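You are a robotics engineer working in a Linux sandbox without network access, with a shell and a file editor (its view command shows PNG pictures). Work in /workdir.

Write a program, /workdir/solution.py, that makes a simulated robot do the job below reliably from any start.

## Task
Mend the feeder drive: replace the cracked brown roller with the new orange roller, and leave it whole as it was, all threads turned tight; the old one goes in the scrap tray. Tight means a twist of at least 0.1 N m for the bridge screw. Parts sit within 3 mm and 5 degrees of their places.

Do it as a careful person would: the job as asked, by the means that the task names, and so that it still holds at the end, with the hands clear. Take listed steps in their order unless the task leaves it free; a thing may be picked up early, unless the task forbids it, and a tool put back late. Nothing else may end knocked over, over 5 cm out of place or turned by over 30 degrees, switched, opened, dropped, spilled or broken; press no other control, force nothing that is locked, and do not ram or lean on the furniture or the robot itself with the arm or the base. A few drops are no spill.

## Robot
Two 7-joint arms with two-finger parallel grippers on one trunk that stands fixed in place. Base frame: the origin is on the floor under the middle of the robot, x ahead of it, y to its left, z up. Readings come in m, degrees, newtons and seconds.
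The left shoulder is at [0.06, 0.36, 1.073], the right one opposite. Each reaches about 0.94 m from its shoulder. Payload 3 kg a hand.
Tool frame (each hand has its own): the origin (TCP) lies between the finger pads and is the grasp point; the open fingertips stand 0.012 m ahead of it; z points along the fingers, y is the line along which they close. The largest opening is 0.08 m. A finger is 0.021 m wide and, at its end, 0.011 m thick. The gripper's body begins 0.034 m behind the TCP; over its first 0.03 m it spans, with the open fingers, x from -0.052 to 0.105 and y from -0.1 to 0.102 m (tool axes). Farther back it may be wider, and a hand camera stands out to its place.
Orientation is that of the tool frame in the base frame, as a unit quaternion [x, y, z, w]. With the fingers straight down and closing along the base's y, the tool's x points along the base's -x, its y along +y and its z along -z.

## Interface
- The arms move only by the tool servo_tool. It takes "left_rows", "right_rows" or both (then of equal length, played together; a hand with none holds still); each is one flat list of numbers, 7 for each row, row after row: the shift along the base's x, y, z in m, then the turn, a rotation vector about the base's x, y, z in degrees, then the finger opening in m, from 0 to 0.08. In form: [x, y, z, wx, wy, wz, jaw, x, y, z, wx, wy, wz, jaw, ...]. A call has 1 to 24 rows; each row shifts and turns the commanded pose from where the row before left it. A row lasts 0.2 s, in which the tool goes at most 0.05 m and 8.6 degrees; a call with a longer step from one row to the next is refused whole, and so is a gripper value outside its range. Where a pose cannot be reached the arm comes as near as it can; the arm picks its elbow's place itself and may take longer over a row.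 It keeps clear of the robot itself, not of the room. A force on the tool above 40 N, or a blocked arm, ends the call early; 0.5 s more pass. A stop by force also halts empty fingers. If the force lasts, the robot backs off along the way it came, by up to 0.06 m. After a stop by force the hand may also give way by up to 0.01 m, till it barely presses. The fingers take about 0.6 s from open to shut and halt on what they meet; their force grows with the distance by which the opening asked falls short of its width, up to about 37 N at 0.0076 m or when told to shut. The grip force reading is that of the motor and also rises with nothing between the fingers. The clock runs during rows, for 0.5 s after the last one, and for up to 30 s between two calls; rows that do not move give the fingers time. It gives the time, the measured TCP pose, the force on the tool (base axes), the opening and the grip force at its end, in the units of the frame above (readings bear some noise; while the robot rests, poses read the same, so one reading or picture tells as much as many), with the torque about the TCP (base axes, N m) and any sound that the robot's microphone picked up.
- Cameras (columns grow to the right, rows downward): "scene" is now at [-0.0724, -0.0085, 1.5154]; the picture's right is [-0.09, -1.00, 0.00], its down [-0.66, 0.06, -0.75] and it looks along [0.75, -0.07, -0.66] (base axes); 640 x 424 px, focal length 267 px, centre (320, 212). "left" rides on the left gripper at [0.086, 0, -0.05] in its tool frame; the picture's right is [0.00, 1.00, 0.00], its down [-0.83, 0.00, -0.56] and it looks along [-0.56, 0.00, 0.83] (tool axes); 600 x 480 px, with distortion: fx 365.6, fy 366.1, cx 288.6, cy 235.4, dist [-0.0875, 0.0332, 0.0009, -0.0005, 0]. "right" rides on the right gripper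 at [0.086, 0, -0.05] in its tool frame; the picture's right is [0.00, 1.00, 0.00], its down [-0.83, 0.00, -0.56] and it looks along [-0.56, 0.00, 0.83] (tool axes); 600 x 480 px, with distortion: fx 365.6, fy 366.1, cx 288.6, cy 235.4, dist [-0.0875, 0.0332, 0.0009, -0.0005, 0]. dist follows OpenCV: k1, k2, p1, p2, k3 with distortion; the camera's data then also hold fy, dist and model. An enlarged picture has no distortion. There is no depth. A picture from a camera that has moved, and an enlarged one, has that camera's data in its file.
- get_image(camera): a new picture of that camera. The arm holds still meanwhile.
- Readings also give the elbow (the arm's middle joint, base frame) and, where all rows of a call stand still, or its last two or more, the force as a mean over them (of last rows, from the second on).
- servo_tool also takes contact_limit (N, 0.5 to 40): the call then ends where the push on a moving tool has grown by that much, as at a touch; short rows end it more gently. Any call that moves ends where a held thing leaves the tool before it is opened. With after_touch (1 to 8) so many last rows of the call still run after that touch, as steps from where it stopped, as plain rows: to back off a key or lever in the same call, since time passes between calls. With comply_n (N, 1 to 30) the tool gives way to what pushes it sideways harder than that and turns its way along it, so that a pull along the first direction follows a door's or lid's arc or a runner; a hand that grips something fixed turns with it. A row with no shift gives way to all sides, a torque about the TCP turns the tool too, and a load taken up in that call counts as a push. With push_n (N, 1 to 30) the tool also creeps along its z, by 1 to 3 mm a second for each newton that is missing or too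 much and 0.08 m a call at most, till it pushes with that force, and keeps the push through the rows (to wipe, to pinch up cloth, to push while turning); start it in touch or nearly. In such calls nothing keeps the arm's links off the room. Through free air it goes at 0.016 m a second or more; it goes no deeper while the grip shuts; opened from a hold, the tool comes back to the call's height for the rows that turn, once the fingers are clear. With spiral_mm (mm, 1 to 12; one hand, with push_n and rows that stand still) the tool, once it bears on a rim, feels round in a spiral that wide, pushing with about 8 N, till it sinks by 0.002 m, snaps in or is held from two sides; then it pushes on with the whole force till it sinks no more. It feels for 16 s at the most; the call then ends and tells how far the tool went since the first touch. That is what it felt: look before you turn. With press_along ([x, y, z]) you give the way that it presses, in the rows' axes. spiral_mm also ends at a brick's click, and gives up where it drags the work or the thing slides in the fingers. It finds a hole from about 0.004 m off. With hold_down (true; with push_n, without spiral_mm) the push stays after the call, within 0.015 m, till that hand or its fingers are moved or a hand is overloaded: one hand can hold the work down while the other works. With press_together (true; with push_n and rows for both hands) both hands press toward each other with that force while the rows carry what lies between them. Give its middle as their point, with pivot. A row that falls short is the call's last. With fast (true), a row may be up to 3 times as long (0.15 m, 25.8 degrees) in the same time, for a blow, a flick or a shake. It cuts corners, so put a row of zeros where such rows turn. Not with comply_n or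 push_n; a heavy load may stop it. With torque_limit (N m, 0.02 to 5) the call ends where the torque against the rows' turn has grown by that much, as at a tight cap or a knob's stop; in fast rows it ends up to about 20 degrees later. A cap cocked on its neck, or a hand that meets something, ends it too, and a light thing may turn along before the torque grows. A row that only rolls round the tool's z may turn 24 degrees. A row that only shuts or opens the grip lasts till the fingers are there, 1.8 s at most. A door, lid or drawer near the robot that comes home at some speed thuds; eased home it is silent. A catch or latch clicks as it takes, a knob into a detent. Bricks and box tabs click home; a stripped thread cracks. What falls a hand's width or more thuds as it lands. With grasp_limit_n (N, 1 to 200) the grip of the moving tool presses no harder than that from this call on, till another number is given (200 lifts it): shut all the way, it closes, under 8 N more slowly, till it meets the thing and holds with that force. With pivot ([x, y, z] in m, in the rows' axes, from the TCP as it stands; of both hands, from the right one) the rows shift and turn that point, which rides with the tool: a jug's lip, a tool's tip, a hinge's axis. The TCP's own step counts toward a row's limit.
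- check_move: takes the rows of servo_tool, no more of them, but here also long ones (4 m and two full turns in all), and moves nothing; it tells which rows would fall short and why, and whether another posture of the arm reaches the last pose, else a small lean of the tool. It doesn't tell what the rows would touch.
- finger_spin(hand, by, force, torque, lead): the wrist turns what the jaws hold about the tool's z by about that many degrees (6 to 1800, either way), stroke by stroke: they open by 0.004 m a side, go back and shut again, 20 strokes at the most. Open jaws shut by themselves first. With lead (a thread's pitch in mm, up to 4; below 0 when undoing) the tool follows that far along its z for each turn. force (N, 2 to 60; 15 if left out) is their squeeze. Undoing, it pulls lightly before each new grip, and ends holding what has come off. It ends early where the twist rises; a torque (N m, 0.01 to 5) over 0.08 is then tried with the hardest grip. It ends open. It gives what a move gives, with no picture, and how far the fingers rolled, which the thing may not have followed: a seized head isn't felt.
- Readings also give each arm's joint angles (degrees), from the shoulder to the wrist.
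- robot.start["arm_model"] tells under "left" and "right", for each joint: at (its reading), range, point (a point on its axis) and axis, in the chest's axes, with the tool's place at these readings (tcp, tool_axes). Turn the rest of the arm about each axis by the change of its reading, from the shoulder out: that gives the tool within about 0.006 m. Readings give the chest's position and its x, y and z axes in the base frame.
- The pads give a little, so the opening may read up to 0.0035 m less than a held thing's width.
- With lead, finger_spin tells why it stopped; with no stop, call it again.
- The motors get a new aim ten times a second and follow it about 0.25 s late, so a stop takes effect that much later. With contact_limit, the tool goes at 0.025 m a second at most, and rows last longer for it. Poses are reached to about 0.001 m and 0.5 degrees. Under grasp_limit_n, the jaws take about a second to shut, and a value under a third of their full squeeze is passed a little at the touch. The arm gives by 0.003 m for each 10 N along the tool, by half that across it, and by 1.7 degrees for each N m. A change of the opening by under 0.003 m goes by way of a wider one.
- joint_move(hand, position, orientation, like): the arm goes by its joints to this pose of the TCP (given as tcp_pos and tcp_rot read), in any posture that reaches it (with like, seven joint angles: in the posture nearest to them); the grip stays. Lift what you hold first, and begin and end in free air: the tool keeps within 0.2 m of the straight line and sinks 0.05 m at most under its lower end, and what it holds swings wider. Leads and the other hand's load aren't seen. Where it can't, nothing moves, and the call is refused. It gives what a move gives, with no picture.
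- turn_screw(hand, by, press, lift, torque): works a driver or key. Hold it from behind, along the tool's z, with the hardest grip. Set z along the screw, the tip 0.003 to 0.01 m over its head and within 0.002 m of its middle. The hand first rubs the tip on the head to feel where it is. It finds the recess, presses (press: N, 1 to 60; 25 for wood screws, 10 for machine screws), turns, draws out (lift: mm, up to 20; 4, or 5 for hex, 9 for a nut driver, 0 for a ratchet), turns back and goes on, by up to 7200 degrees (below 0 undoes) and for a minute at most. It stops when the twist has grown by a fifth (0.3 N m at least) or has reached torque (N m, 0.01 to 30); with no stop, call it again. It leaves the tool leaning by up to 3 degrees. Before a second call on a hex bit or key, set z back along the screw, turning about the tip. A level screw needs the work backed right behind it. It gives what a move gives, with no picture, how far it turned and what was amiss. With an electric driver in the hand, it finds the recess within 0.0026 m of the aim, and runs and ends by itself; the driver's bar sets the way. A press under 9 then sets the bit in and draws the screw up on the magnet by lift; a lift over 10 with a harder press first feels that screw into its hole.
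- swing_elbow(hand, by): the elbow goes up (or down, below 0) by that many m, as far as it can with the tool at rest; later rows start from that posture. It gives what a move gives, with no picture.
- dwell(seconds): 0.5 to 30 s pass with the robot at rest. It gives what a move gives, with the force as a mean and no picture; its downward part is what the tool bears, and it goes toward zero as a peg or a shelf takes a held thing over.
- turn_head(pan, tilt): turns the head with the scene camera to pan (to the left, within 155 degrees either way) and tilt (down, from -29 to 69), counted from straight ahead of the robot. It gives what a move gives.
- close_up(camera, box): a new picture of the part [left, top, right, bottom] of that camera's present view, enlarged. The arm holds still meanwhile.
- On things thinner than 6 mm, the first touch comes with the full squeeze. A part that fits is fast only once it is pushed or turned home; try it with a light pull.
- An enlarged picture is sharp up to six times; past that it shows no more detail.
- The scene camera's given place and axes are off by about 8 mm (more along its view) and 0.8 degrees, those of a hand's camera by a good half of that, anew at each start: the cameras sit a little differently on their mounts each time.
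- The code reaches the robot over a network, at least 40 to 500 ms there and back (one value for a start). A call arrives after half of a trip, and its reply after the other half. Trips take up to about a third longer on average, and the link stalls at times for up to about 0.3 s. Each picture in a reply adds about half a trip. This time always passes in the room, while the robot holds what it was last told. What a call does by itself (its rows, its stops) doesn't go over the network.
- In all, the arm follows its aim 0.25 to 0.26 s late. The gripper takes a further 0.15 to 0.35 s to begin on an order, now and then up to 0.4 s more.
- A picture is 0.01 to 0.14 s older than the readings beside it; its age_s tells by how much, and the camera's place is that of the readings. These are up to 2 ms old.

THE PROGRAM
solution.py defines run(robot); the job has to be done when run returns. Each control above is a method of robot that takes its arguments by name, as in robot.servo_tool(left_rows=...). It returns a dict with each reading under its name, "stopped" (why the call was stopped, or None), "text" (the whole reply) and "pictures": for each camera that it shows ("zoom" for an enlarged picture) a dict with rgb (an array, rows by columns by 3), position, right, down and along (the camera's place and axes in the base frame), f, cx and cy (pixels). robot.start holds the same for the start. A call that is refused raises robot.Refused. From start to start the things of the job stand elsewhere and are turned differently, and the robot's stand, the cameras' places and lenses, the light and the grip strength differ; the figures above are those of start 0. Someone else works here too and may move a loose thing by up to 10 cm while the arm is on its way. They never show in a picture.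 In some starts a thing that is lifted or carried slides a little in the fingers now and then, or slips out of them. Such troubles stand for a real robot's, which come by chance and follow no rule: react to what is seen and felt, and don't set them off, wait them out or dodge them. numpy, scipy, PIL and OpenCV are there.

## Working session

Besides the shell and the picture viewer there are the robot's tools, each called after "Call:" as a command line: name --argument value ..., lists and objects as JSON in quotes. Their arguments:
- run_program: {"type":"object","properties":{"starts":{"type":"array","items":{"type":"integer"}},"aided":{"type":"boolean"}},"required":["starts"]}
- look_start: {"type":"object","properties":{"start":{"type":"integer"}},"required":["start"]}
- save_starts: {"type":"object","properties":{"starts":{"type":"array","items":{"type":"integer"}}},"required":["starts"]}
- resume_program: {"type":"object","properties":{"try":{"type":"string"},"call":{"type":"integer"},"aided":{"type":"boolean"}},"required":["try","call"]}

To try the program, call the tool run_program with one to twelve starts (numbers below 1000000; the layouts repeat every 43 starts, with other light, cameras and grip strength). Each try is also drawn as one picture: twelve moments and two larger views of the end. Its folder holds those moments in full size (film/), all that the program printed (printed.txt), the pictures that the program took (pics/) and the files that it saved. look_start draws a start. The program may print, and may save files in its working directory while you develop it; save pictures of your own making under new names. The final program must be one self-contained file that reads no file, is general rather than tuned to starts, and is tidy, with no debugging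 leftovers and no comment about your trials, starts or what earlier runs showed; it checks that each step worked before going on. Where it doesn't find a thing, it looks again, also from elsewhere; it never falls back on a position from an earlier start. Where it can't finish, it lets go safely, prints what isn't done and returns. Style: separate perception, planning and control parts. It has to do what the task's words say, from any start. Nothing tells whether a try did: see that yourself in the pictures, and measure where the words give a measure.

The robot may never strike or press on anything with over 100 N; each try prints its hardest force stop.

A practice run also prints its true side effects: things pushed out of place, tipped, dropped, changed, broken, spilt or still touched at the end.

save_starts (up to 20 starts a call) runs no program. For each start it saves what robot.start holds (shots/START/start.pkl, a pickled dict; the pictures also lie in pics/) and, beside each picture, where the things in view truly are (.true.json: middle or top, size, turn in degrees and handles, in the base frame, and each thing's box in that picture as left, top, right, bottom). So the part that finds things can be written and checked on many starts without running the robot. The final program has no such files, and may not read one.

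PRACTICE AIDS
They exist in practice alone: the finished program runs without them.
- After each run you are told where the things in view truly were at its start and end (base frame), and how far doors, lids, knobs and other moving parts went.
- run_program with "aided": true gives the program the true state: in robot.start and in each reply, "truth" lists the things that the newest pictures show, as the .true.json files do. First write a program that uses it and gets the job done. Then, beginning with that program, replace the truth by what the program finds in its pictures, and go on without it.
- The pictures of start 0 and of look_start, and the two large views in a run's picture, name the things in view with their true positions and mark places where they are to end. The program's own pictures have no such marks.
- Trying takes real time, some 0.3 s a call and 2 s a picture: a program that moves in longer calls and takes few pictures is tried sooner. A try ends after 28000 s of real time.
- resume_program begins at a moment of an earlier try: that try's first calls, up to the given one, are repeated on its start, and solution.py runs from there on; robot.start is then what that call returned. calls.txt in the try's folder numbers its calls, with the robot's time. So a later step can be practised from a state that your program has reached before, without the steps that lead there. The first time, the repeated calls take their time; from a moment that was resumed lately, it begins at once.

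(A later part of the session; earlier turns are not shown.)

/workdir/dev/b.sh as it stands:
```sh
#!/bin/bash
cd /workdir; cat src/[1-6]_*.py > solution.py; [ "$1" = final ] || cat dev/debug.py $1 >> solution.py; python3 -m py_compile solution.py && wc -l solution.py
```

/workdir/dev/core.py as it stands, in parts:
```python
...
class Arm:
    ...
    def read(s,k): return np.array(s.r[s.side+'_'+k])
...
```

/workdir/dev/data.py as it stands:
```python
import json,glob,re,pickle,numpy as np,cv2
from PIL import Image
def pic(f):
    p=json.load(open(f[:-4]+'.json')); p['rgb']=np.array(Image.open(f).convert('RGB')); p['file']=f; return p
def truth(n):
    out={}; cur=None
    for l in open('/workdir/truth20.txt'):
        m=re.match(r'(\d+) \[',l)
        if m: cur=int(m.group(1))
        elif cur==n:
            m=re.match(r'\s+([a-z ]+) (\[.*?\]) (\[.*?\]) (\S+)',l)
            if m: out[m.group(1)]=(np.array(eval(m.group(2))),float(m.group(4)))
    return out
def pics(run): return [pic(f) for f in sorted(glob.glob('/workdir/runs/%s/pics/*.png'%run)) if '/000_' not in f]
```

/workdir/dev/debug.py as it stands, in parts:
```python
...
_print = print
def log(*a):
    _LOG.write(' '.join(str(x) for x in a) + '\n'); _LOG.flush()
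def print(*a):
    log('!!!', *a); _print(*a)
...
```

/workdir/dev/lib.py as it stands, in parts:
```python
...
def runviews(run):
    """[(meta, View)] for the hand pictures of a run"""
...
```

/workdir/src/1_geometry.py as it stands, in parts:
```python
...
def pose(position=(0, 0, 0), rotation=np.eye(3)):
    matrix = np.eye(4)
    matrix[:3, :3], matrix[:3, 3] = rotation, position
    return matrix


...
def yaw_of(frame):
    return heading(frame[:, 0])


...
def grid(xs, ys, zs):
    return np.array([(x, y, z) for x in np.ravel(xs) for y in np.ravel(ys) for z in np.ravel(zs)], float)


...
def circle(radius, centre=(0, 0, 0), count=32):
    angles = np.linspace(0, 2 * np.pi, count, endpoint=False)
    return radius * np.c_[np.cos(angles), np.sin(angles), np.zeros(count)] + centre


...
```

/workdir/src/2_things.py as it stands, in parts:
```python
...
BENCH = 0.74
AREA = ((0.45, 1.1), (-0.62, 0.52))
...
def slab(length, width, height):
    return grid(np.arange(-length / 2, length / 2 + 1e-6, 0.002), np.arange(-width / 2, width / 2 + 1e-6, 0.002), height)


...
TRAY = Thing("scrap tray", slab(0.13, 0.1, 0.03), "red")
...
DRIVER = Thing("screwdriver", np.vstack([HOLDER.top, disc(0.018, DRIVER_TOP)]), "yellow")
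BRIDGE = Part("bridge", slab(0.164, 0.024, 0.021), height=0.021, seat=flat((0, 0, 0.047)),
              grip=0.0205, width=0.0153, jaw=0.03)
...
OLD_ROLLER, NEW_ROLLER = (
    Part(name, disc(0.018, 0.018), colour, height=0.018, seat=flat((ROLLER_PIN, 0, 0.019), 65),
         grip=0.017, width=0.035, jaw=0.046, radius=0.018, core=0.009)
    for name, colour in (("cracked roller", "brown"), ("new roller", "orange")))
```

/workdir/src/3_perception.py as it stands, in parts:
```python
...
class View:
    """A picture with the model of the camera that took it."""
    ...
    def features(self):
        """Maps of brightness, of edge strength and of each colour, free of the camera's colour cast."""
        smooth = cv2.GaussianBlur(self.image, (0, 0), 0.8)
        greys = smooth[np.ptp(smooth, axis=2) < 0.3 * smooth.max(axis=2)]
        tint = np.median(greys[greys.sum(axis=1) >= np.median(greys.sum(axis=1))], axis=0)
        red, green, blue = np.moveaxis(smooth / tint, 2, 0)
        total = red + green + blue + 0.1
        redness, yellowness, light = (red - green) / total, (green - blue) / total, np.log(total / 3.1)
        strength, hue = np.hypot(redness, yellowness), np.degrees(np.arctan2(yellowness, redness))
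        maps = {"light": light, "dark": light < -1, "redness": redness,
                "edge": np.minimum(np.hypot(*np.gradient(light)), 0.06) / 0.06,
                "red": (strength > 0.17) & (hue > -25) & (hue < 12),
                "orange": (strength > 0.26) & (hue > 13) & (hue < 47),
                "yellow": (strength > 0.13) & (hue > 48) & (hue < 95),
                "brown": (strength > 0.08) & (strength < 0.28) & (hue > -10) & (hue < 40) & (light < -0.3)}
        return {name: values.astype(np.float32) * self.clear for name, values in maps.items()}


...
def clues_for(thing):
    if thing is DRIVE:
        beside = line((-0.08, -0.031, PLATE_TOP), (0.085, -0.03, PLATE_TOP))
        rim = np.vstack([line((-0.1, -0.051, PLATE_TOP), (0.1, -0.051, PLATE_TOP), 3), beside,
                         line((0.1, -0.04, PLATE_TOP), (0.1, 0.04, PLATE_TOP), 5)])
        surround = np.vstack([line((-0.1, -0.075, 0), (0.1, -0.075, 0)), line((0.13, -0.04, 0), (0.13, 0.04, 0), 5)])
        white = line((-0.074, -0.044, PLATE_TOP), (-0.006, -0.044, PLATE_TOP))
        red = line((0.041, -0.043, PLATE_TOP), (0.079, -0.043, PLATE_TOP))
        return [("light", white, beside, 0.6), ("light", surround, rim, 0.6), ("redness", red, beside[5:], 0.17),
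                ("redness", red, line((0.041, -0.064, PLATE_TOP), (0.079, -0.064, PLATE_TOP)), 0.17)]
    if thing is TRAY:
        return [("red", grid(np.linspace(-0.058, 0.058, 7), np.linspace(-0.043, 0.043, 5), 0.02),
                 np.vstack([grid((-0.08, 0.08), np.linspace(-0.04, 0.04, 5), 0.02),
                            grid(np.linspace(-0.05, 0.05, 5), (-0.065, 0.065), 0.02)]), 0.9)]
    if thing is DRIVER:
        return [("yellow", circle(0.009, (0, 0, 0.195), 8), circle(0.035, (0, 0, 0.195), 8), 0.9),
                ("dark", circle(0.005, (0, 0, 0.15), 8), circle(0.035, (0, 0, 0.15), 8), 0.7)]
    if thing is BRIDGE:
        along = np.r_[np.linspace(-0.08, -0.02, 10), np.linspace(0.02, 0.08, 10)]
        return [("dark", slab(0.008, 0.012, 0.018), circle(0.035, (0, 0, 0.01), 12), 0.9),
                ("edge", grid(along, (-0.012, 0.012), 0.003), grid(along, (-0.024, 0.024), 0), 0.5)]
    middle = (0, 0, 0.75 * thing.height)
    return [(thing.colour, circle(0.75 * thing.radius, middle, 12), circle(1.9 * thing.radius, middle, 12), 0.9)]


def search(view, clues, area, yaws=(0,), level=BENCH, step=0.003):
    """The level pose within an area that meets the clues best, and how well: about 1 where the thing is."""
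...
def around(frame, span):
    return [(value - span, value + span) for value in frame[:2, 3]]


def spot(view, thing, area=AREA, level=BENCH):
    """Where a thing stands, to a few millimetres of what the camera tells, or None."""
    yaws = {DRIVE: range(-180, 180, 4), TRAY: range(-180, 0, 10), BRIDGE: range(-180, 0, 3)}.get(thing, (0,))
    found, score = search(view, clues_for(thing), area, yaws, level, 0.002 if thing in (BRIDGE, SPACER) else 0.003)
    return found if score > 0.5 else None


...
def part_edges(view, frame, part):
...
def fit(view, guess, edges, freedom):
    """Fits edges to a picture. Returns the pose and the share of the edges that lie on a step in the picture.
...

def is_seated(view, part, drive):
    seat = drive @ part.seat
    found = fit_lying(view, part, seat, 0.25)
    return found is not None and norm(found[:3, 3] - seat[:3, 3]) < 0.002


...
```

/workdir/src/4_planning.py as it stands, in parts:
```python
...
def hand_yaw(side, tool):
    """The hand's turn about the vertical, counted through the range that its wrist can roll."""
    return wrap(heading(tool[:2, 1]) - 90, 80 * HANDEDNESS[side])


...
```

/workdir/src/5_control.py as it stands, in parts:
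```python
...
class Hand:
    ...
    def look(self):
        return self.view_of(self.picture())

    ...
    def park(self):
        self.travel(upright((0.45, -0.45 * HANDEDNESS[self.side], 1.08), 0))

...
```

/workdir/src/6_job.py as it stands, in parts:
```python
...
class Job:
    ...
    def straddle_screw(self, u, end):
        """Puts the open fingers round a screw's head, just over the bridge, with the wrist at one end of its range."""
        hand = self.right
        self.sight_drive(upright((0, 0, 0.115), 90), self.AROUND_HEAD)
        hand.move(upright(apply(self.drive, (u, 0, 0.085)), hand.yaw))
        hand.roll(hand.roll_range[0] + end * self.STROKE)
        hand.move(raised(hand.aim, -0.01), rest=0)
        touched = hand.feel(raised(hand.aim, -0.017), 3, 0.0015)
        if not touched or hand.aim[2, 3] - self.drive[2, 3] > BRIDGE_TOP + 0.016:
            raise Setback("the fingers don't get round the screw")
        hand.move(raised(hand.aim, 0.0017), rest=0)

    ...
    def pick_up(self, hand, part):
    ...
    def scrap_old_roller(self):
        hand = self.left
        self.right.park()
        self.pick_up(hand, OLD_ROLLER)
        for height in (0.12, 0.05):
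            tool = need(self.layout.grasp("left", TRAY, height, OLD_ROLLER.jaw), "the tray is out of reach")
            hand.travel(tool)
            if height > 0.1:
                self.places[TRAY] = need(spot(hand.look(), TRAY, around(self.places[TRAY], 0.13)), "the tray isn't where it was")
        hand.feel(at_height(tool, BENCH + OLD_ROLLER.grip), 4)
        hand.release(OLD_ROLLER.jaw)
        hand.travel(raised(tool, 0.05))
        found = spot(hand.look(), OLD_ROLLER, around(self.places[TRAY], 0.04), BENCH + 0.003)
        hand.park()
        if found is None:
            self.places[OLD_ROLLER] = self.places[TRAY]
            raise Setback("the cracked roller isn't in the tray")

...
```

View /workdir/m.png

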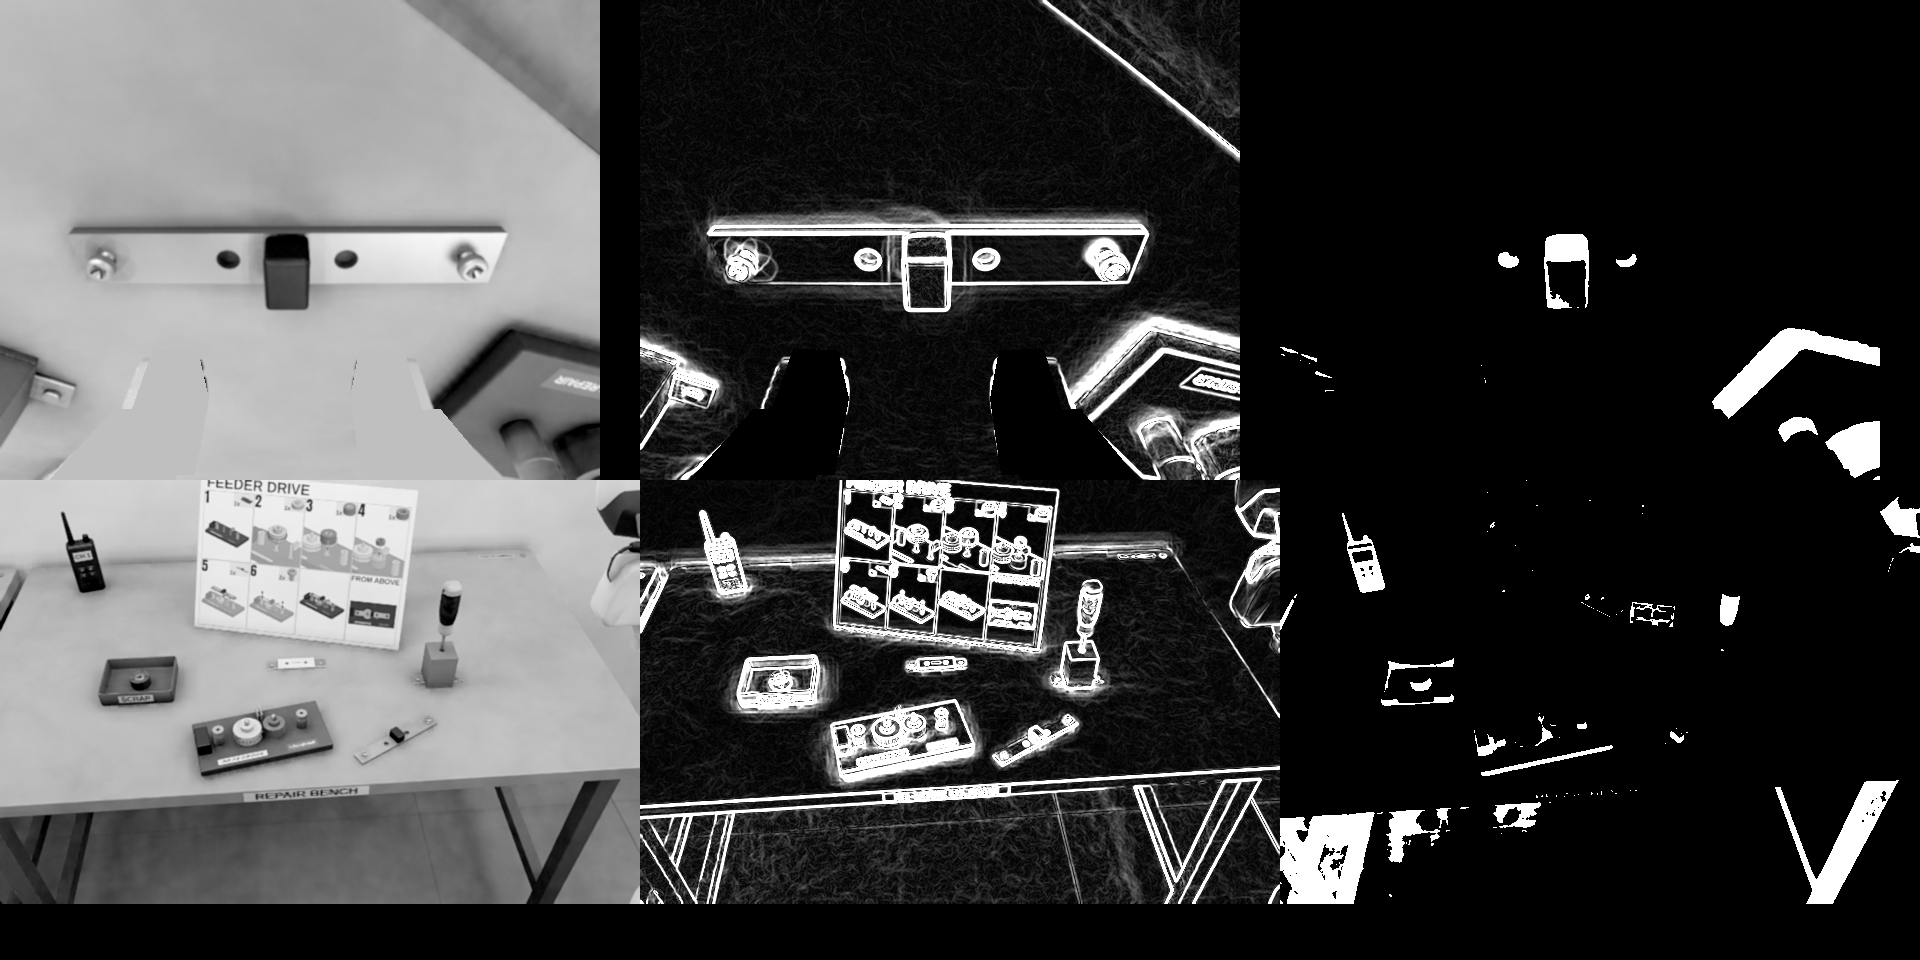

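```bash
cd /workdir; python3 - <<'EOF'
p='src/3_perception.py'; s=open(p).read()
s=s.replace('''maps = {"light": light, "dark": light < -1, "redness": redness,''','''maps = {"light": light, "redness": redness,''')
s=s.replace('''                ("dark", circle(0.005, (0, 0, 0.15), 8), circle(0.035, (0, 0, 0.15), 8), 0.7)]''','''                ("light", circle(0.035, (0, 0, 0.15), 8), circle(0.005, (0, 0, 0.15), 8), 0.8)]''')
s=s.replace('''        return [("dark", slab(0.008, 0.012, 0.018), circle(0.035, (0, 0, 0.01), 12), 0.9),
                ("edge", grid(along, (-0.012, 0.012), 0.003), grid(along, (-0.024, 0.024), 0), 0.5)]''','''        knob = grid((-0.003, 0.003), (-0.005, 0, 0.005), 0.018)
        return [("light", grid(along, 0, 0.004), knob, 0.7), ("light", grid((-0.01, 0, 0.01), (-0.04, 0.04), 0), knob, 0.7),
                ("edge", grid(along, (-0.012, 0.012), 0.003), grid(along, (-0.026, 0.026), 0), 0.6)]''')
s=s.replace('''def is_seated(view, part, drive):''','''def holds_roller(view, tray):
    """Whether a roller's bright bush shows in the tray."""
    top = (0, 0, 0.004 + OLD_ROLLER.height)
    return search(view, [("light", circle(0.0065, top, 8), circle(0.014, top, 12), 0.6)], around(tray, 0.035))[1] > 0.6


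def is_seated(view, part, drive):''')
open(p,'w').write(s)
p='src/6_job.py'; s=open(p).read()
s=s.replace('''        found = spot(hand.look(), OLD_ROLLER, around(self.places[TRAY], 0.04), BENCH + 0.003)
        hand.park()
        if found is None:
''','''        scrapped = holds_roller(hand.look(), self.places[TRAY])
        hand.park()
        if not scrapped:
''')
open(p,'w').write(s)
EOF
cat > dev/t15.py <<'EOF'
exec(open('/workdir/dev/lib.py').read())
V=runviews('032_start5'); m,v=V[-1]
T,q=search(v,clues_for(BRIDGE),around(m['places']['bridge'],.12),range(-180,0,3),BENCH,.002); print(T[:3,3],yaw_of(T),q)
print(fit(v,T,part_edges(v,T,BRIDGE),(0.006, 0.006, 1e-5, 1e-3, 1e-3, 3)))
z=View(data.pic('/workdir/runs/032_start5/pics/197_zoom.png'))
T,q=search(z,clues_for(BRIDGE),AREA,range(-180,0,3),BENCH,.002); print(T[:3,3],yaw_of(T),q)
T,q=search(z,clues_for(DRIVER),AREA); print(T[:3,3],yaw_of(T),q)
for m,v in V:
  if 'left' in v.file:
    top = (0, 0, 0.004 + OLD_ROLLER.height)
    T,q=search(v,[("light", circle(0.0065, top, 8), circle(0.014, top, 12), 0.6)],around(m['places']['scrap tray'],.035)); print(v.file,T[:3,3],q)
EOF
python3 dev/t15.py; dev/b.sh
```

```text
[ 0.632 -0.198  0.74 ] -59.99999999999999 1.0732765
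(array([[ 0.4979,  0.8672, -0.    ,  0.6309],
       [-0.8672,  0.4979, -0.    , -0.1974],
       [-0.    ,  0.    ,  1.    ,  0.74  ],
       [ 0.    ,  0.    ,  0.    ,  1.    ]]), np.float64(0.6407766990291263))
[ 0.616 -0.184  0.74 ] -59.99999999999999 1.2119112
[ 0.774 -0.293  0.74 ] 0.0 1.2232429
/workdir/runs/032_start5/pics/145_left.png [0.76  0.218 0.74 ] 0.0
/workdir/runs/032_start5/pics/152_left.png [0.823 0.227 0.74 ] 0.18668044
/workdir/runs/032_start5/pics/158_left.png [0.801 0.25  0.74 ] 0.7006838
1324 solution.py
```

```bash
cd /workdir; sed -i 's/around(tray, 0.035))\[1\] > 0.6/around(tray, 0.035))[1] > 0.45/' src/3_perception.py; dev/b.sh; cat > dev/L.sh <<'EOF'
#!/bin/bash
# L.sh run [from] [to] : log lines between two call numbers
f=$(ls -d /workdir/runs/$1* | tail -1)/log.txt
awk -v a=${2:-0} -v b=${3:-99999} -v T=${T:-0} '/^[0-9]+ /{n=$1} n>=a && n<=b && (T || !/^ +T:/)' $f | cut -c1-${W:-210}
EOF
chmod +x dev/L.sh
```

```text
1324 solution.py
```

Call:
run_program --starts '[5]' --aided true

```text
start 5: the program crashed; ended at 363 s after 176 calls; force stops 1, the hardest at 40 N; side effects: none; picture: runs/033_start5/film.png
truly, at the start (base frame, m): feeder drive base middle [0.647, 0.029, 0.767], turned -78.0 degrees; tape sprocket middle [0.642, 0.051, 0.772], turned -78.0 degrees; new orange roller middle [0.718, -0.181, 0.749], turned -25.0 degrees; brass spacer middle [0.651, 0.007, 0.781], turned -78.0 degrees; steel bridge middle [0.647, 0.029, 0.797], turned -78.0 degrees; bridge screw middle [0.632, 0.097, 0.789], turned -78.0 degrees; bridge screw middle [0.661, -0.04, 0.789], turned -78.0 degrees; cracked brown roller middle [0.651, 0.007, 0.768], turned -78.0 degrees; scrap top [0.8, 0.25, 0.744],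 turned -90.0 degrees; scrap tray middle [0.8, 0.25, 0.755], turned -90.0 degrees; cross screwdriver middle [0.782, -0.306, 0.846], turned -107.0 degrees
truly, at the end (base frame, m): feeder drive base middle [0.646, 0.028, 0.767], turned -78.0 degrees; tape sprocket middle [0.641, 0.05, 0.772], turned -78.0 degrees; new orange roller middle [0.65, 0.006, 0.768], turned 81.0 degrees; steel bridge middle [0.645, 0.028, 0.797], turned -79.0 degrees; bridge screw middle [0.632, 0.097, 0.793], turned -70.0 degrees; bridge screw middle [0.66, -0.041, 0.793], turned -67.0 degrees; cracked brown roller middle [0.808, 0.246, 0.753], turned -35.0 degrees; scrap top [0.801, 0.249, 0.744], turned -90.0 degrees; cross screwdriver middle [0.782, -0.306, 0.846], turned -107.0 degrees
Trying to put on the bridge: the right hand was stopped on its way
Traceback (most recent call last):
  File "solution.py", line 1324, in run
    _state['robot'] = robot = _Spy(robot); _state['job'] = job = Job(robot); job.run()
                                                                             ~~~~~~~^^
  File "solution.py", line 876, in run
    if undone or not self.attempt(name, step):
                     ~~~~~~~~~~~~^^^^^^^^^^^^
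  File "solution.py", line 1321, in attempt
    log('=====', _state['n'], name); return _attempt(self, name, step)
                                            ~~~~~~~~^^^^^^^^^^^^^^^^^^
  File "solution.py", line 886, in attempt
    step()
    ~~~~^^
  File "solution.py", line 867, in <lambda>
    ("put on the bridge", lambda: self.put_on(BRIDGE)),
                                  ~~~~~~~~~~~^^^^^^^^
  File "solution.py", line 1144, in put_on
    self.pick_up(hand, part)
    ~~~~~~~~~~~~^^^^^^^^^^^^
  File "solution.py", line 1125, in pick_up
    before = self.places[part]
             ~~~~~~~~~~~^^^^^^
KeyError: Part(name='bridge', top=array([[-0.082, -0.012,  0.021],
       [-0.082, -0.01 ,  0.021],
       [-0.082, -0.008,  0.021],
       ...,
       [ 0.082,  0.008,  0.021],
       [ 0.082,  0.01 ,  0.021],
       [ 0.082,  0.012,  0.021]], shape=(1079, 3)), colour='', height=0.021, seat=array([[1.   , 0.   , 0.   , 0.   ],
       [0.   , 1.   , 0.   , 0.   ],
       [0.   , 0.   , 1.   , 0.047],
       [0.   , 0.   , 0.   , 1.   ]]), grip=0.0205, width=0.0153, jaw=0.03, radius=0, core=0)
```

```bash
cd /workdir; dev/L.sh 033 156 | grep -v "run_in_screws.grip"
```

```text
156 r put_on.grip t323 [651.4   6.2 789.2] y11/0.6 F [-0.4, 0.3, 0.2] Mz -0.03 g 0.0326 
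157 r put_on.move t324 [650.9   6.9 825.8] y12/0.6 F [-0.3, 0.2, -0.3] Mz -0.01 g 0.0326 
===== 157 put on the bridge
158 r put_on.pick_up.travel t328 [ 628.1 -199.7  808.2] y30/0.3 F [-0.1, 1.7, 0.1] Mz -0.03 g 0.0396 
159 get_image right put_on.pick_up
      search light [ 632. -200.  740.] y-60 q1.07
      fit fit_lying [ 631.3 -198.3  740. ] y-60.0/0.0 q0.66 d [-1.8  0.2  0. ]
160 r put_on.pick_up.move t330 [ 630.4 -199.6  783.6] y30/0.4 F [-0.1, 0.1, 0.5] Mz -0.01 g 0.0396 
161 r put_on.pick_up.feel t332 [ 631.7 -199.5  758.9] y30/0.4 F [-0.2, -0.2, 0.3] Mz 0.03 g 0.0396 
162 r put_on.pick_up.grip t333 [ 631.7 -199.5  758.9] y30/0.4 F [-0.9, -0.9, 2.3] Mz 0.08 g 0.0158 
163 r put_on.pick_up.move t334 [ 632.5 -198.8  779.1] y30/0.4 F [-0.1, 0.5, -1.4] Mz 0.0 g 0.0158 
164 r put_on.sight_drive.travel t338 [646.1  26.7 837.2] y12/0.1 F [0.0, 0.1, -1.5] Mz 0.0 g 0.0158 
165 get_image right put_on.sight_drive
      fit fit_drive [647.2  28.8 740.4] y-78.6/0.1 q0.68 d [-0.3  0.6 -0.7]
      fit fit_held [646.3  27.8 838.9] y-168.3/0.1 q0.38 d [ 0.   0.2 -1. ]
      fit fit_held [646.5  27.1 837.9] y-168.3/0.1 q0.38 d [ 0.  -0.4 -0. ]
166 r put_on.move t340 [648.   28.8 819.8] y11/0.2 F [0.0, -0.4, -1.4] Mz -0.02 g 0.0158 
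167 r put_on.feel t341 [647.4  28.  806.4] y11/0.3 F [0.6, -1.1, 5.6] Mz 0.04 g 0.0158 
168 r put_on.grip t348 [647.4  28.  806.4] y11/0.1 F [1.0, -0.2, -1.0] Mz 0.03 g 0.017 
169 r put_on.move t349 [648.1  29.1 808.3] y11/0.3 F [-0.3, 0.5, -0.4] Mz -0.01 g 0.0216 stopped in row 3 (right hand): the force on the tool passed its limit at 40 N (the readings are from after the stop); the
!!! Trying to put on the bridge: the right hand was stopped on its way
170 l recover.withdraw.grip t350 [ 449.8  449.6 1081.3] y0/0.5 F [-0.5, 0.0, -0.4] Mz -0.03 g 0.0545 
171 r recover.withdraw.grip t352 [648.   28.9 808. ] y11/0.2 F [-0.5, 0.0, -1.0] Mz 0.0 g 0.0292 
172 r recover.withdraw.move t354 [646.3  28.8 857.7] y11/0.2 F [1.1, -0.6, 0.0] Mz -0.01 g 0.0292 
173 l survey.overviews.travel t356 [ 448.9  449.2 1078.7] y0/0.0 F [-0.2, 0.2, -0.4] Mz -0.02 g 0.0545 
174 r survey.overviews.travel t361 [ 481.5 -370.8 1079.4] y2/0.2 F [0.9, 0.2, -0.1] Mz -0.01 g 0.0292 
175 r survey.overviews.travel t363 [ 449.9 -450.5 1079. ] y0/0.3 F [0.4, 0.4, -0.3] Mz 0.01 g 0.0292 
176 close_up scene recover.survey.overviews
      search light [645.  28. 740.] y-76 q1.21
      search red [795. 250. 740.] y-90 q0.91
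      search yellow [ 777. -302.  740.] y0 q1.23
```

```bash
cd /workdir; python3 - <<'EOF'
p='src/2_things.py'; s=open(p).read()
s=s.replace("grip=0.0205, width=0.0153","grip=0.0228, width=0.0153")
open(p,'w').write(s)
p='src/6_job.py'; s=open(p).read()
s=s.replace('''        hand = self.right
        self.pick_up(hand, part)
        if tilt_of''','''        hand = self.right
        if part in self.stack:
            return
        self.pick_up(hand, part)
        if tilt_of''')
open(p,'w').write(s)
EOF
dev/b.sh
```

```text
1326 solution.py
```

Call:
run_program --starts '[5]' --aided true

```text
start 5: the program crashed; ended at 573 s after 283 calls; force stops 0; side effects: fd driver is still touched; picture: runs/034_start5/film.png
truly, at the start (base frame, m): feeder drive base middle [0.647, 0.029, 0.767], turned -78.0 degrees; tape sprocket middle [0.642, 0.051, 0.772], turned -78.0 degrees; new orange roller middle [0.718, -0.181, 0.749], turned -25.0 degrees; brass spacer middle [0.651, 0.007, 0.781], turned -78.0 degrees; steel bridge middle [0.647, 0.029, 0.797], turned -78.0 degrees; bridge screw middle [0.632, 0.097, 0.789], turned -78.0 degrees; bridge screw middle [0.661, -0.04, 0.789], turned -78.0 degrees; cracked brown roller middle [0.651, 0.007, 0.768], turned -78.0 degrees; scrap top [0.8, 0.25, 0.744], turned -90.0 degrees; scrap tray middle [0.8, 0.25, 0.755], turned -90.0 degrees; cross screwdriver middle [0.782, -0.306, 0.846], turned -107.0 degrees
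truly, at the end (base frame, m): feeder drive base middle [0.647, 0.028, 0.767], turned -79.0 degrees; tape sprocket middle [0.643, 0.051, 0.772], turned -79.0 degrees; new orange roller middle [0.652, 0.006, 0.768], turned 81.0 degrees; steel bridge middle [0.647, 0.027, 0.797], turned -79.0 degrees; bridge screw middle [0.634, 0.097, 0.789], turned -92.0 degrees; bridge screw middle [0.661, -0.041, 0.789], turned -113.0 degrees; cracked brown roller middle [0.804, 0.248, 0.753], turned -34.0 degrees; scrap top [0.8, 0.25, 0.744], turned -90.0 degrees; cross screwdriver middle [0.45, -0.454, 1.004], turned -123.0 degrees
Trying to tighten the screws: a screw doesn't get tight
Traceback (most recent call last):
  File "solution.py", line 1326, in run
    _state['robot'] = robot = _Spy(robot); _state['job'] = job = Job(robot); job.run()
                                                                             ~~~~~~~^^
  File "solution.py", line 876, in run
    if undone or not self.attempt(name, step):
                     ~~~~~~~~~~~~^^^^^^^^^^^^
  File "solution.py", line 1323, in attempt
    log('=====', _state['n'], name); return _attempt(self, name, step)
                                            ~~~~~~~~^^^^^^^^^^^^^^^^^^
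  File "solution.py", line 885, in attempt
    self.recover()
    ~~~~~~~~~~~~^^
  File "solution.py", line 896, in recover
    self.survey(list(self.places))
    ~~~~~~~~~~~^^^^^^^^^^^^^^^^^^^
  File "solution.py", line 944, in survey
    found = spot(view, thing)
  File "solution.py", line 277, in spot
    found, score = search(view, clues_for(thing), area, yaws, level, 0.002 if thing in (BRIDGE, SPACER) else 0.003)
                                ~~~~~~~~~^^^^^^^
  File "solution.py", line 240, in clues_for
    middle = (0, 0, 0.75 * thing.height)
                           ^^^^^^^^^^^^
AttributeError: 'Thing' object has no attribute 'height'
```

```bash
cd /workdir; dev/L.sh 034 163 | grep -v "run_in_screws.grip"
```

```text
163 get_image right put_on.sight_drive
      fit fit_drive [646.   28.1 741.3] y-79.2/0.1 q0.70 d [ 0.9 -1.2  0.3]
      fit fit_held [645.6  30.5 838.6] y-168.7/0.1 q0.44 d [0.  0.2 1.2]
      fit fit_held [645.6  30.3 839.7] y-168.7/0.1 q0.42 d [0. 0. 0.]
164 r put_on.move t339 [645.5  28.  825.2] y11/0.4 F [1.3, 0.7, -0.9] Mz -0.01 g 0.0149 
165 r put_on.feel t340 [647.7  28.9 808.3] y11/0.2 F [3.2, 1.4, -1.7] Mz 0.06 g 0.0149 
166 r put_on.grip t342 [646.1  28.9 808.5] y11/0.0 F [0.4, -0.1, -0.1] Mz 0.02 g 0.0302 
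167 r put_on.move t343 [646.2  28.5 848.9] y11/0.0 F [-0.3, 0.0, 0.0] Mz -0.03 g 0.0302 
===== 167 run in the screws
168 r straddle_screw.sight_drive.travel t345 [643.5  27.2 856.4] y11/0.2 F [0.6, 0.2, -0.3] Mz 0.01 g 0.0194 
169 get_image right run_in_screws.straddle_screw.sight_drive
      fit fit_drive [647.4  28.7 739.9] y-79.1/0.4 q0.81 d [-0.3  1.5 -1.4]
170 r run_in_screws.straddle_screw.move t347 [660.3 -41.1 824.1] y11/0.1 F [0.5, -0.1, -1.1] Mz -0.01 g 0.0194 
171 r run_in_screws.straddle_screw.roll t350 [660.2 -41.1 824.2] y232/0.4 F [-0.5, -0.3, 0.0] Mz 0.01 g 0.0194 
172 r run_in_screws.straddle_screw.move t351 [659.9 -39.4 814.1] y232/0.3 F [0.0, 0.5, 0.6] Mz 0.0 g 0.0194 
173 r run_in_screws.straddle_screw.feel t353 [660.9 -41.5 803.6] y232/0.2 F [-0.5, -0.6, 0.6] Mz 0.04 g 0.0194 stopped in row 10 (right hand): touch
174 r run_in_screws.straddle_screw.move t354 [661.2 -40.1 804.7] y232/0.3 F [-0.6, 0.3, -0.5] Mz -0.02 g 0.0194 
175 r run_in_screws.move t355 [660.9 -39.7 806.8] y232/0.3 F [-0.5, -0.4, 0.5] Mz 0.04 g 0.0194 
177 r run_in_screws t360 [659.9 -40.2 806.2] y-59/0.4 F [-5.5, 0.1, 1.5] Mz 0.01 g 0.0094 
179 r run_in_screws.roll t365 [660.8 -39.2 806.2] y232/0.3 F [0.5, 0.4, 0.6] Mz 0.02 g 0.0195 
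181 r run_in_screws t369 [659.  -39.9 805.3] y-58/0.2 F [-3.8, -0.5, 1.9] Mz -0.02 g 0.0092 
183 r run_in_screws.roll t374 [661.  -41.1 806.5] y232/0.3 F [0.4, -0.6, 0.0] Mz -0.04 g 0.0183 
185 r run_in_screws t379 [659.7 -39.9 806.3] y-58/0.4 F [-1.2, -0.8, 1.0] Mz -0.01 g 0.0089 
187 r run_in_screws.roll t383 [659.7 -40.  806.4] y233/0.3 F [0.2, 0.7, 0.1] Mz 0.01 g 0.0188 
189 r run_in_screws t388 [660.1 -40.9 806.4] y-58/0.5 F [-2.2, 0.0, 2.4] Mz 0.02 g 0.0094 
191 r run_in_screws.roll t392 [660.3 -39.9 805.7] y232/0.4 F [1.0, 0.6, -0.1] Mz -0.03 g 0.0194 
193 r run_in_screws t397 [660.3 -40.7 804.6] y-58/0.4 F [-0.9, 0.8, -0.7] Mz 0.03 g 0.0087 
195 r run_in_screws.roll t402 [659.9 -39.3 806. ] y232/0.1 F [-0.6, -0.8, -0.2] Mz 0.03 g 0.0189 
197 r run_in_screws t405 [659.7 -40.8 806.1] y159/0.1 F [-1.9, -1.5, 0.6] Mz 0.09 g 0.0094 stopped in row 4 (right hand): the torque grew by the amount asked; the commanded pose is now the measured one
198 r run_in_screws.screw_holds t406 [659.8 -40.8 806.1] y159/0.1 F [-2.3, -0.4, 1.4] Mz 0.05 g 0.0094 
199 r run_in_screws.screw_holds.move t408 [659.7 -40.8 806.1] y159/0.1 F [0.5, 1.3, -6.2] Mz 0.06 g 0.0094 
200 r run_in_screws.screw_holds.move t408 [659.7 -40.8 806.1] y159/0.1 F [-2.0, -0.8, 0.0] Mz 0.03 g 0.0094 
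202 r run_in_screws.leave_screw.move t411 [661.2 -40.7 835.9] y159/0.1 F [0.3, 0.5, 0.5] Mz -0.02 g 0.0192 
203 r run_in_screws.leave_screw.roll t413 [661.5 -40.6 836.2] y10/0.1 F [0.2, -1.5, 0.1] Mz -0.04 g 0.0192 
204 r straddle_screw.sight_drive.travel t415 [647.6  27.3 854.5] y11/0.3 F [0.0, -0.9, -0.1] Mz 0.03 g 0.0192 
205 get_image right run_in_screws.straddle_screw.sight_drive
      fit fit_drive [646.8  27.4 740.4] y-78.8/0.3 q0.83 d [ 1.2 -0.8  0.5]
206 r run_in_screws.straddle_screw.move t417 [634.6  98.  825.5] y11/0.2 F [-0.2, 0.4, 0.6] Mz 0.0 g 0.0192 
207 r run_in_screws.straddle_screw.roll t420 [633.6  97.9 825.6] y241/0.2 F [0.4, 0.9, 0.1] Mz -0.01 g 0.0192 
208 r run_in_screws.straddle_screw.move t420 [635.3  97.6 815.9] y240/0.2 F [-0.4, -0.3, -0.5] Mz -0.02 g 0.0192 
209 r run_in_screws.straddle_screw.feel t423 [635.1  97.4 803.6] y240/0.1 F [0.4, 0.1, 0.7] Mz -0.03 g 0.0191 stopped in row 11 (right hand): touch
210 r run_in_screws.straddle_screw.move t424 [634.3  96.4 805.4] y240/0.2 F [-1.0, -0.2, -1.5] Mz 0.03 g 0.0192 
211 r run_in_screws.move t425 [634.2  96.4 805.2] y240/0.2 F [-1.3, 0.2, -0.1] Mz 0.03 g 0.0192 
213 r run_in_screws t430 [633.4  98.6 804.7] y-50/0.1 F [-5.7, -2.6, 0.2] Mz 0.0 g 0.0097 
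215 r run_in_screws.roll t434 [633.   96.3 807.3] y241/0.3 F [-0.3, 0.0, -0.8] Mz -0.05 g 0.0182 
217 r run_in_screws t439 [633.8  98.9 806.1] y-50/0.3 F [-3.1, -1.0, 0.0] Mz 0.01 g 0.0094 
219 r run_in_screws.roll t444 [634.2  97.  806.8] y241/0.3 F [0.7, 0.8, -0.4] Mz 0.03 g 0.0192 
221 r run_in_screws t449 [632.1  98.2 805.8] y-50/0.3 F [-3.5, -1.3, 0.1] Mz 0.0 g 0.0095 
223 r run_in_screws.roll t453 [633.8  96.7 805.5] y240/0.1 F [-0.3, 0.8, -0.7] Mz -0.06 g 0.0184 
225 r run_in_screws t458 [633.7  97.6 805.5] y-50/0.5 F [-1.9, -2.1, 2.3] Mz -0.01 g 0.009 
227 r run_in_screws.roll t463 [634.2  97.8 806.9] y241/0.3 F [0.6, 0.3, 0.2] Mz 0.01 g 0.0188 
229 r run_in_screws t467 [633.2  97.6 806.3] y-50/0.2 F [-2.7, -0.3, -0.3] Mz 0.01 g 0.0089 
231 r run_in_screws.roll t472 [635.5  97.4 807.2] y241/0.2 F [1.5, -0.4, 0.0] Mz -0.03 g 0.0189 
233 r run_in_screws t475 [634.8  96.4 804.8] y146/0.1 F [0.0, -1.6, 0.7] Mz 0.13 g 0.0093 stopped in row 6 (right hand): the torque grew by the amount asked; the commanded pose is now the measured one
234 r run_in_screws.screw_holds t477 [634.8  96.4 804.8] y146/0.1 F [-0.5, -0.9, -0.6] Mz 0.09 g 0.0093 
235 r run_in_screws.screw_holds.move t478 [634.8  96.4 804.9] y146/0.1 F [0.6, 0.3, -5.4] Mz 0.12 g 0.0093 
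236 r run_in_screws.screw_holds.move t479 [634.8  96.4 804.9] y146/0.1 F [-0.6, -1.2, -0.4] Mz 0.09 g 0.0093 
238 r run_in_screws.leave_screw.move t481 [633.9  95.8 835.9] y146/0.2 F [-0.8, -0.8, -0.6] Mz -0.02 g 0.0194 
239 r run_in_screws.leave_screw.roll t483 [633.9  96.4 835.4] y11/0.3 F [-0.1, -0.7, 0.3] Mz 0.03 g 0.0194 
===== 239 tighten the screws
240 r tighten_screws.take_driver.travel t489 [ 778.5 -302.9  984.4] y15/0.2 F [0.6, -0.1, -0.1] Mz 0.01 g 0.0603 
241 r tighten_screws.take_driver.travel t490 [ 778.4 -302.9  984.4] y15/0.2 F [-0.2, 0.1, -0.2] Mz -0.03 g 0.0603 
242 get_image right tighten_screws.take_driver
      search yellow [ 779. -300.  740.] y0 q1.27
      fit fit_cap [ 780.6 -301.8  740. ] y-0.0/0.0 q0.30 d [ 1.6 -1.8 -0. ]
243 r tighten_screws.take_driver.move t491 [ 780.5 -301.   967.6] y15/0.3 F [0.9, 0.3, 0.3] Mz -0.04 g 0.0603 
244 r tighten_screws.take_driver.feel t494 [ 779.5 -300.7  921.5] y15/0.3 F [0.2, -0.7, 0.5] Mz 0.0 g 0.0603 
245 r tighten_screws.take_driver.grip t495 [ 779.5 -300.8  921.6] y15/0.3 F [0.0, -0.6, -0.5] Mz 0.0 g 0.0292 
246 r tighten_screws.take_driver.feel t500 [ 780.5 -301.3 1012.2] y15/0.3 F [0.3, 0.5, -0.5] Mz -0.06 g 0.0292 
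247 r tighten_screws.measure_tip.travel t504 [ 749.  -215.1  935.7] y0/0.2 F [-0.4, -0.4, -1.3] Mz 0.02 g 0.0292 
248 close_up right tighten_screws.measure_tip
249 r tighten_screws.measure_tip.feel t507 [ 749.9 -215.1  919. ] y-0/0.2 F [-0.4, 1.1, -0.1] Mz 0.01 g 0.0292 stopped in row 11 (right hand): touch
250 r tighten_screws.measure_tip.move t508 [ 750.7 -215.1  939.7] y-0/0.2 F [0.2, -1.1, -1.3] Mz -0.01 g 0.0292 
251 r tighten.sight_drive.travel t511 [659.4 -43.3 995.1] y31/0.3 F [0.4, 0.4, -2.2] Mz 0.03 g 0.0292 
252 get_image right tighten_screws.tighten.sight_drive
      fit fit_drive [647.7  27.9 740.3] y-79.1/0.2 q0.90 d [-0.3  0.9 -0.1]
253 r tighten_screws.tighten.move t515 [661.4 -40.5 983.7] y130/0.7 F [0.3, 0.2, -0.3] Mz 0.0 g 0.0292 
254 r tighten_screws.tighten.move t516 [661.8 -41.1 977.2] y130/0.7 F [0.2, -0.5, -1.4] Mz 0.01 g 0.0292 
255 r tighten_screws.tighten t518 [661.3 -39.8 972.6] y130/0.6 F [-1.6, -1.0, 11.2] Mz 0.01 g 0.0292 
256 r tighten_screws.tighten t520 [662.9 -40.6 971. ] y95/0.6 F [-0.7, -0.4, 0.5] Mz -0.02 g 0.0292 stopped in row 7 (right hand): the torque grew by the amount asked; the commanded pose is now the measured one
257 r tighten_screws.tighten.move t521 [662.3 -41.6 991.7] y95/0.6 F [0.2, -0.3, -1.1] Mz 0.03 g 0.0292 
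258 r tighten.sight_drive.travel t524 [660.3 -39.3 994.2] y31/0.5 F [0.2, 1.0, -0.5] Mz 0.0 g 0.0292 
259 get_image right tighten_screws.tighten.sight_drive
      fit fit_drive [648.8  28.4 740. ] y-79.3/0.2 q0.90 d [-0.3  1.2 -0.4]
260 r tighten_screws.tighten.move t528 [661.3 -38.9 982.9] y130/0.6 F [0.0, 1.3, -1.9] Mz 0.03 g 0.0292 
261 r tighten_screws.tighten.move t529 [662.1 -40.5 977.1] y130/0.7 F [0.0, -0.6, -0.5] Mz 0.02 g 0.0292 
262 r tighten_screws.tighten t531 [662.1 -39.8 972.8] y130/0.6 F [-1.4, -1.9, 10.7] Mz 0.04 g 0.0292 
263 r tighten_screws.tighten t533 [661.2 -39.4 971.1] y87/0.4 F [0.2, 1.2, 0.9] Mz 0.01 g 0.0292 stopped in row 8 (right hand): the torque grew by the amount asked; the commanded pose is now the measured one
264 r tighten_screws.tighten.move t534 [661.7 -39.7 991.4] y87/0.5 F [0.1, -0.1, -0.5] Mz 0.01 g 0.0292 
265 r tighten.sight_drive.travel t538 [662.7 -40.2 995.8] y31/0.5 F [-0.2, 0.1, -1.4] Mz 0.03 g 0.0292 
266 get_image right tighten_screws.tighten.sight_drive
      fit fit_drive [647.4  27.3 740.3] y-79.1/0.2 q0.91 d [ 0.8 -1.5  0.3]
267 r tighten_screws.tighten.move t541 [661.3 -41.4 981.4] y129/0.8 F [0.3, -0.4, -0.3] Mz -0.03 g 0.0292 
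268 r tighten_screws.tighten.move t542 [661.2 -40.2 977.8] y129/0.8 F [-0.5, 0.3, -1.5] Mz 0.01 g 0.0292 
269 r tighten_screws.tighten t544 [661.7 -41.1 972.6] y129/0.8 F [-1.7, 0.4, 9.7] Mz 0.0 g 0.0292 
270 r tighten_screws.tighten t546 [661.  -40.8 970.6] y81/0.8 F [0.6, 0.0, 0.1] Mz -0.02 g 0.0292 stopped in row 8 (right hand): the torque grew by the amount asked; the commanded pose is now the measured one
271 r tighten_screws.tighten.move t548 [661.1 -40.7 991.1] y81/0.6 F [0.2, -0.2, -0.6] Mz 0.03 g 0.0292 
272 r tighten.sight_drive.travel t551 [660.  -40.8 996.5] y31/0.5 F [0.0, -0.5, -0.8] Mz -0.02 g 0.0292 
273 get_image right tighten_screws.tighten.sight_drive
      fit fit_drive [647.8  28.3 740. ] y-79.3/0.2 q0.91 d [-0.9  0.6 -0.3]
274 r tighten_screws.tighten.move t555 [660.5 -41.7 982.4] y130/0.2 F [0.8, 0.7, -0.6] Mz -0.02 g 0.0292 
275 r tighten_screws.tighten.move t556 [661.3 -41.3 977.2] y130/0.2 F [-0.2, -0.8, -0.5] Mz 0.0 g 0.0292 
276 r tighten_screws.tighten t558 [660.4 -40.2 974.3] y130/0.1 F [0.7, -0.6, 8.5] Mz 0.01 g 0.0292 
277 r tighten_screws.tighten t560 [660.9 -40.1 970.2] y72/0.6 F [0.9, 0.5, 1.4] Mz -0.02 g 0.0292 stopped in row 9 (right hand): the torque grew by the amount asked; the commanded pose is now the measured one
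278 r tighten_screws.tighten.move t561 [660.9 -40.1 991.8] y72/0.5 F [-1.0, 0.0, -0.7] Mz -0.01 g 0.0292 
!!! Trying to tighten the screws: a screw doesn't get tight
279 l recover.withdraw.grip t563 [ 449.4  449.9 1080.6] y-0/0.3 F [0.3, 0.6, 0.1] Mz -0.01 g 0.0539 
280 r recover.withdraw.move t566 [ 662.1  -39.4 1082.3] y72/0.5 F [0.2, 0.1, -1.2] Mz -0.01 g 0.0292 
281 l survey.overviews.travel t568 [ 450.3  450.3 1079.6] y-0/0.3 F [0.4, 1.2, 0.5] Mz 0.0 g 0.0539 
282 r survey.overviews.travel t572 [ 449.5 -450.3 1081.4] y-0/0.2 F [0.5, -0.7, -1.0] Mz 0.0 g 0.0292 
283 close_up scene recover.survey.overviews
      search light [645.  31. 740.] y-76 q1.22
      search red [795. 250. 740.] y-90 q0.90
```

```bash
cd /workdir; T=1 W=2000 dev/L.sh 034 169 | grep -E "^ +T:|^[0-9]+ get_image" | grep -oE "^[0-9]+ get_image|screwb [^;]*|screwdc [^;]*" | tr '\n' ' ' | sed 's/\([0-9]* get_image\)/\n\1/g'; T=1 W=2000 dev/L.sh 034 0 80 | grep -E "^ +T:|^[0-9]+ get_image" | grep -oE "^[0-9]+ get_image|screwb [^;]*" | tr '\n' ' ' | sed 's/\([0-9]* get_image\)/\n\1/g'; sed -n 250,258p runs/034_start5/calls.txt
```

```text
169 get_image screwb [633, 97, 793] -72.0/0 screwb [660, -40, 793] -59.0/0 screwdc [782, -306, 846] -107.0/87 screwb [633, 97, 793] -72.0/0 screwb [660, -40, 793] 14.0/0 screwdc [782, -306, 846] -107.0/87 screwb [633, 97, 793] -72.0/0 screwb [660, -40, 792] 83.0/0 screwdc [782, -306, 846] -107.0/87 screwb [633, 97, 793] -72.0/0 screwb [660, -40, 791] 150.0/0 screwdc [782, -306, 846] -107.0/87 screwb [633, 97, 793] -72.0/0 screwb [660, -40, 790] -140.0/0 screwdc [782, -306, 846] -107.0/87 screwb [633, 97, 793] -72.0/0 screwb [660, -40, 789] -77.0/0 screwdc [782, -306, 846] -107.0/87 screwb [633, 97, 793] -72.0/0 screwb [660, -40, 789] -79.0/0 screwdc [782, -306, 846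] -107.0/87 
205 get_image screwb [633, 97, 793] -72.0/0 screwb [660, -40, 789] -80.0/0 screwdc [782, -306, 846] -107.0/87 screwb [634, 97, 793] -2.0/0 screwb [661, -40, 789] -80.0/0 screwdc [782, -306, 846] -107.0/87 screwb [634, 97, 792] 65.0/0 screwb [661, -40, 789] -80.0/0 screwdc [782, -306, 846] -107.0/87 screwb [634, 97, 791] 137.0/0 screwb [661, -41, 789] -80.0/0 screwdc [782, -306, 846] -107.0/87 screwb [634, 97, 790] -155.0/0 screwb [661, -41, 789] -80.0/0 screwdc [782, -306, 846] -107.0/87 screwb [634, 97, 789] -73.0/0 screwb [661, -41, 789] -80.0/0 screwdc [782, -306, 846] -107.0/87 screwb [634, 97, 789] -91.0/0 screwb [661, -41, 789] -80.0/0 screwdc [782, -306, 846] -107.0/87 
242 get_image screwb [634, 97, 789] -92.0/0 screwb [661, -41, 789] -80.0/0 screwdc [782, -306, 846] -107.0/87 screwdc [750, -218, 859] -123.0/86 
252 get_image screwb [634, 97, 789] -92.0/0 screwb [661, -41, 789] -80.0/0 screwdc [662, -45, 918] -88.0/86 screwb [634, 97, 789] -92.0/0 screwb [661, -41, 789] -80.0/0 screwdc [663, -37, 896] 14.0/87 screwb [634, 97, 789] -92.0/0 screwb [661, -41, 789] -89.0/0 screwdc [665, -39, 895] -26.0/87 
259 get_image screwb [634, 97, 789] -92.0/0 screwb [661, -41, 789] -89.0/0 screwdc [662, -42, 918] -91.0/87 screwb [634, 97, 789] -92.0/0 screwb [661, -41, 789] -89.0/0 screwdc [663, -37, 896] 9.0/87 screwb [634, 97, 789] -92.0/0 screwb [661, -41, 789] -96.0/0 screwdc [665, -38, 895] -37.0/86 
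266 get_image screwb [634, 97, 789] -92.0/0 screwb [661, -41, 789] -96.0/0 screwdc [664, -42, 918] -94.0/87 screwb [634, 97, 789] -92.0/0 screwb [661, -41, 789] -96.0/0 screwdc [663, -37, 896] 11.0/87 screwb [634, 97, 789] -92.0/0 screwb [661, -41, 789] -105.0/0 screwdc [665, -40, 895] -37.0/86 
273 get_image screwb [634, 97, 789] -92.0/0 screwb [661, -41, 789] -105.0/0 screwdc [663, -44, 919] -95.0/87 screwb [634, 97, 789] -92.0/0 screwb [661, -41, 789] -105.0/0 screwdc [663, -38, 898] 1.0/87 screwb [634, 97, 789] -92.0/0 screwb [661, -41, 789] -113.0/0 screwdc [665, -41, 895] -45.0/86 screwb [634, 97, 789] -92.0/0 screwb [661, -41, 789] -113.0/0 screwdc [450, -454, 1004] -123.0/86 screwb [632, 97, 789] -78.0/0 screwb [661, -40, 789] -78.0/0 
4 get_image screwb [632, 97, 789] -78.0/0 screwb [661, -40, 789] -78.0/0 screwb [632, 97, 789] -78.0/0 screwb [661, -40, 789] -78.0/0 
8 get_image screwb [632, 97, 789] -78.0/0 screwb [661, -40, 789] -78.0/0 
10 get_image screwb [632, 97, 789] -78.0/0 screwb [661, -40, 789] -78.0/0 
12 get_image screwb [632, 97, 789] -78.0/0 screwb [661, -40, 789] -78.0/0 screwb [632, 97, 789] -78.0/0 screwb [661, -40, 789] -78.0/0 
19 get_image screwb [632, 97, 789] -78.0/0 screwb [661, -40, 789] -78.0/0 
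50 get_image screwb [632, 97, 789] -79.0/0 screwb [660, -40, 793] -70.0/0 250 507.7 s servo_tool
251 511.1 s servo_tool
252 511.2 s get_image
253 514.8 s servo_tool
254 516.0 s servo_tool
255 517.8 s servo_tool
256 519.6 s servo_tool
257 521.0 s servo_tool
258 524.5 s servo_tool
```

```bash
cd /workdir; cat > dev/e1.py <<'EOF'
def run(robot):
    def show(tag, r):
        sc=[(t['yaw']) for t in r.get('truth') or [] if 'screw' in t['name'] and 'centre' in t]
        M = pose(r['right_tcp_pos'], Rotation.from_quat(r['right_tcp_rot']).as_matrix())
        ex=[l for l in r['text'].split('\n') if not l.startswith(('left_', 'right_', 'chest', 'head', 't:', 'left joints', 'right joints', 'truth', 'stops so far', 'picture'))]
        _print(tag,'z%.1f y%.1f'%(M[2,3]*1e3,hand_yaw('right',M)), r['right_wrist_force'], r['right_moment'][2], sc, ex)
    r=robot.servo_tool(right_rows=[0,0,0,0,0,0,0]*3,push_n=10,hold_down=True); show('p',r)
    for k in range(22):
        r=robot.servo_tool(right_rows=[0,0,0,0,0,-4,0]*1+[0,0,0,0,0,0,0]*4,push_n=10,hold_down=True); show(k,r)
        if r['right_moment'][2]>0.6: break
    r=robot.servo_tool(right_rows=[0,0,0.01,0,0,0,0]*2); show('up',r)
EOF
dev/b.sh dev/e1.py
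```

```text
1337 solution.py
```

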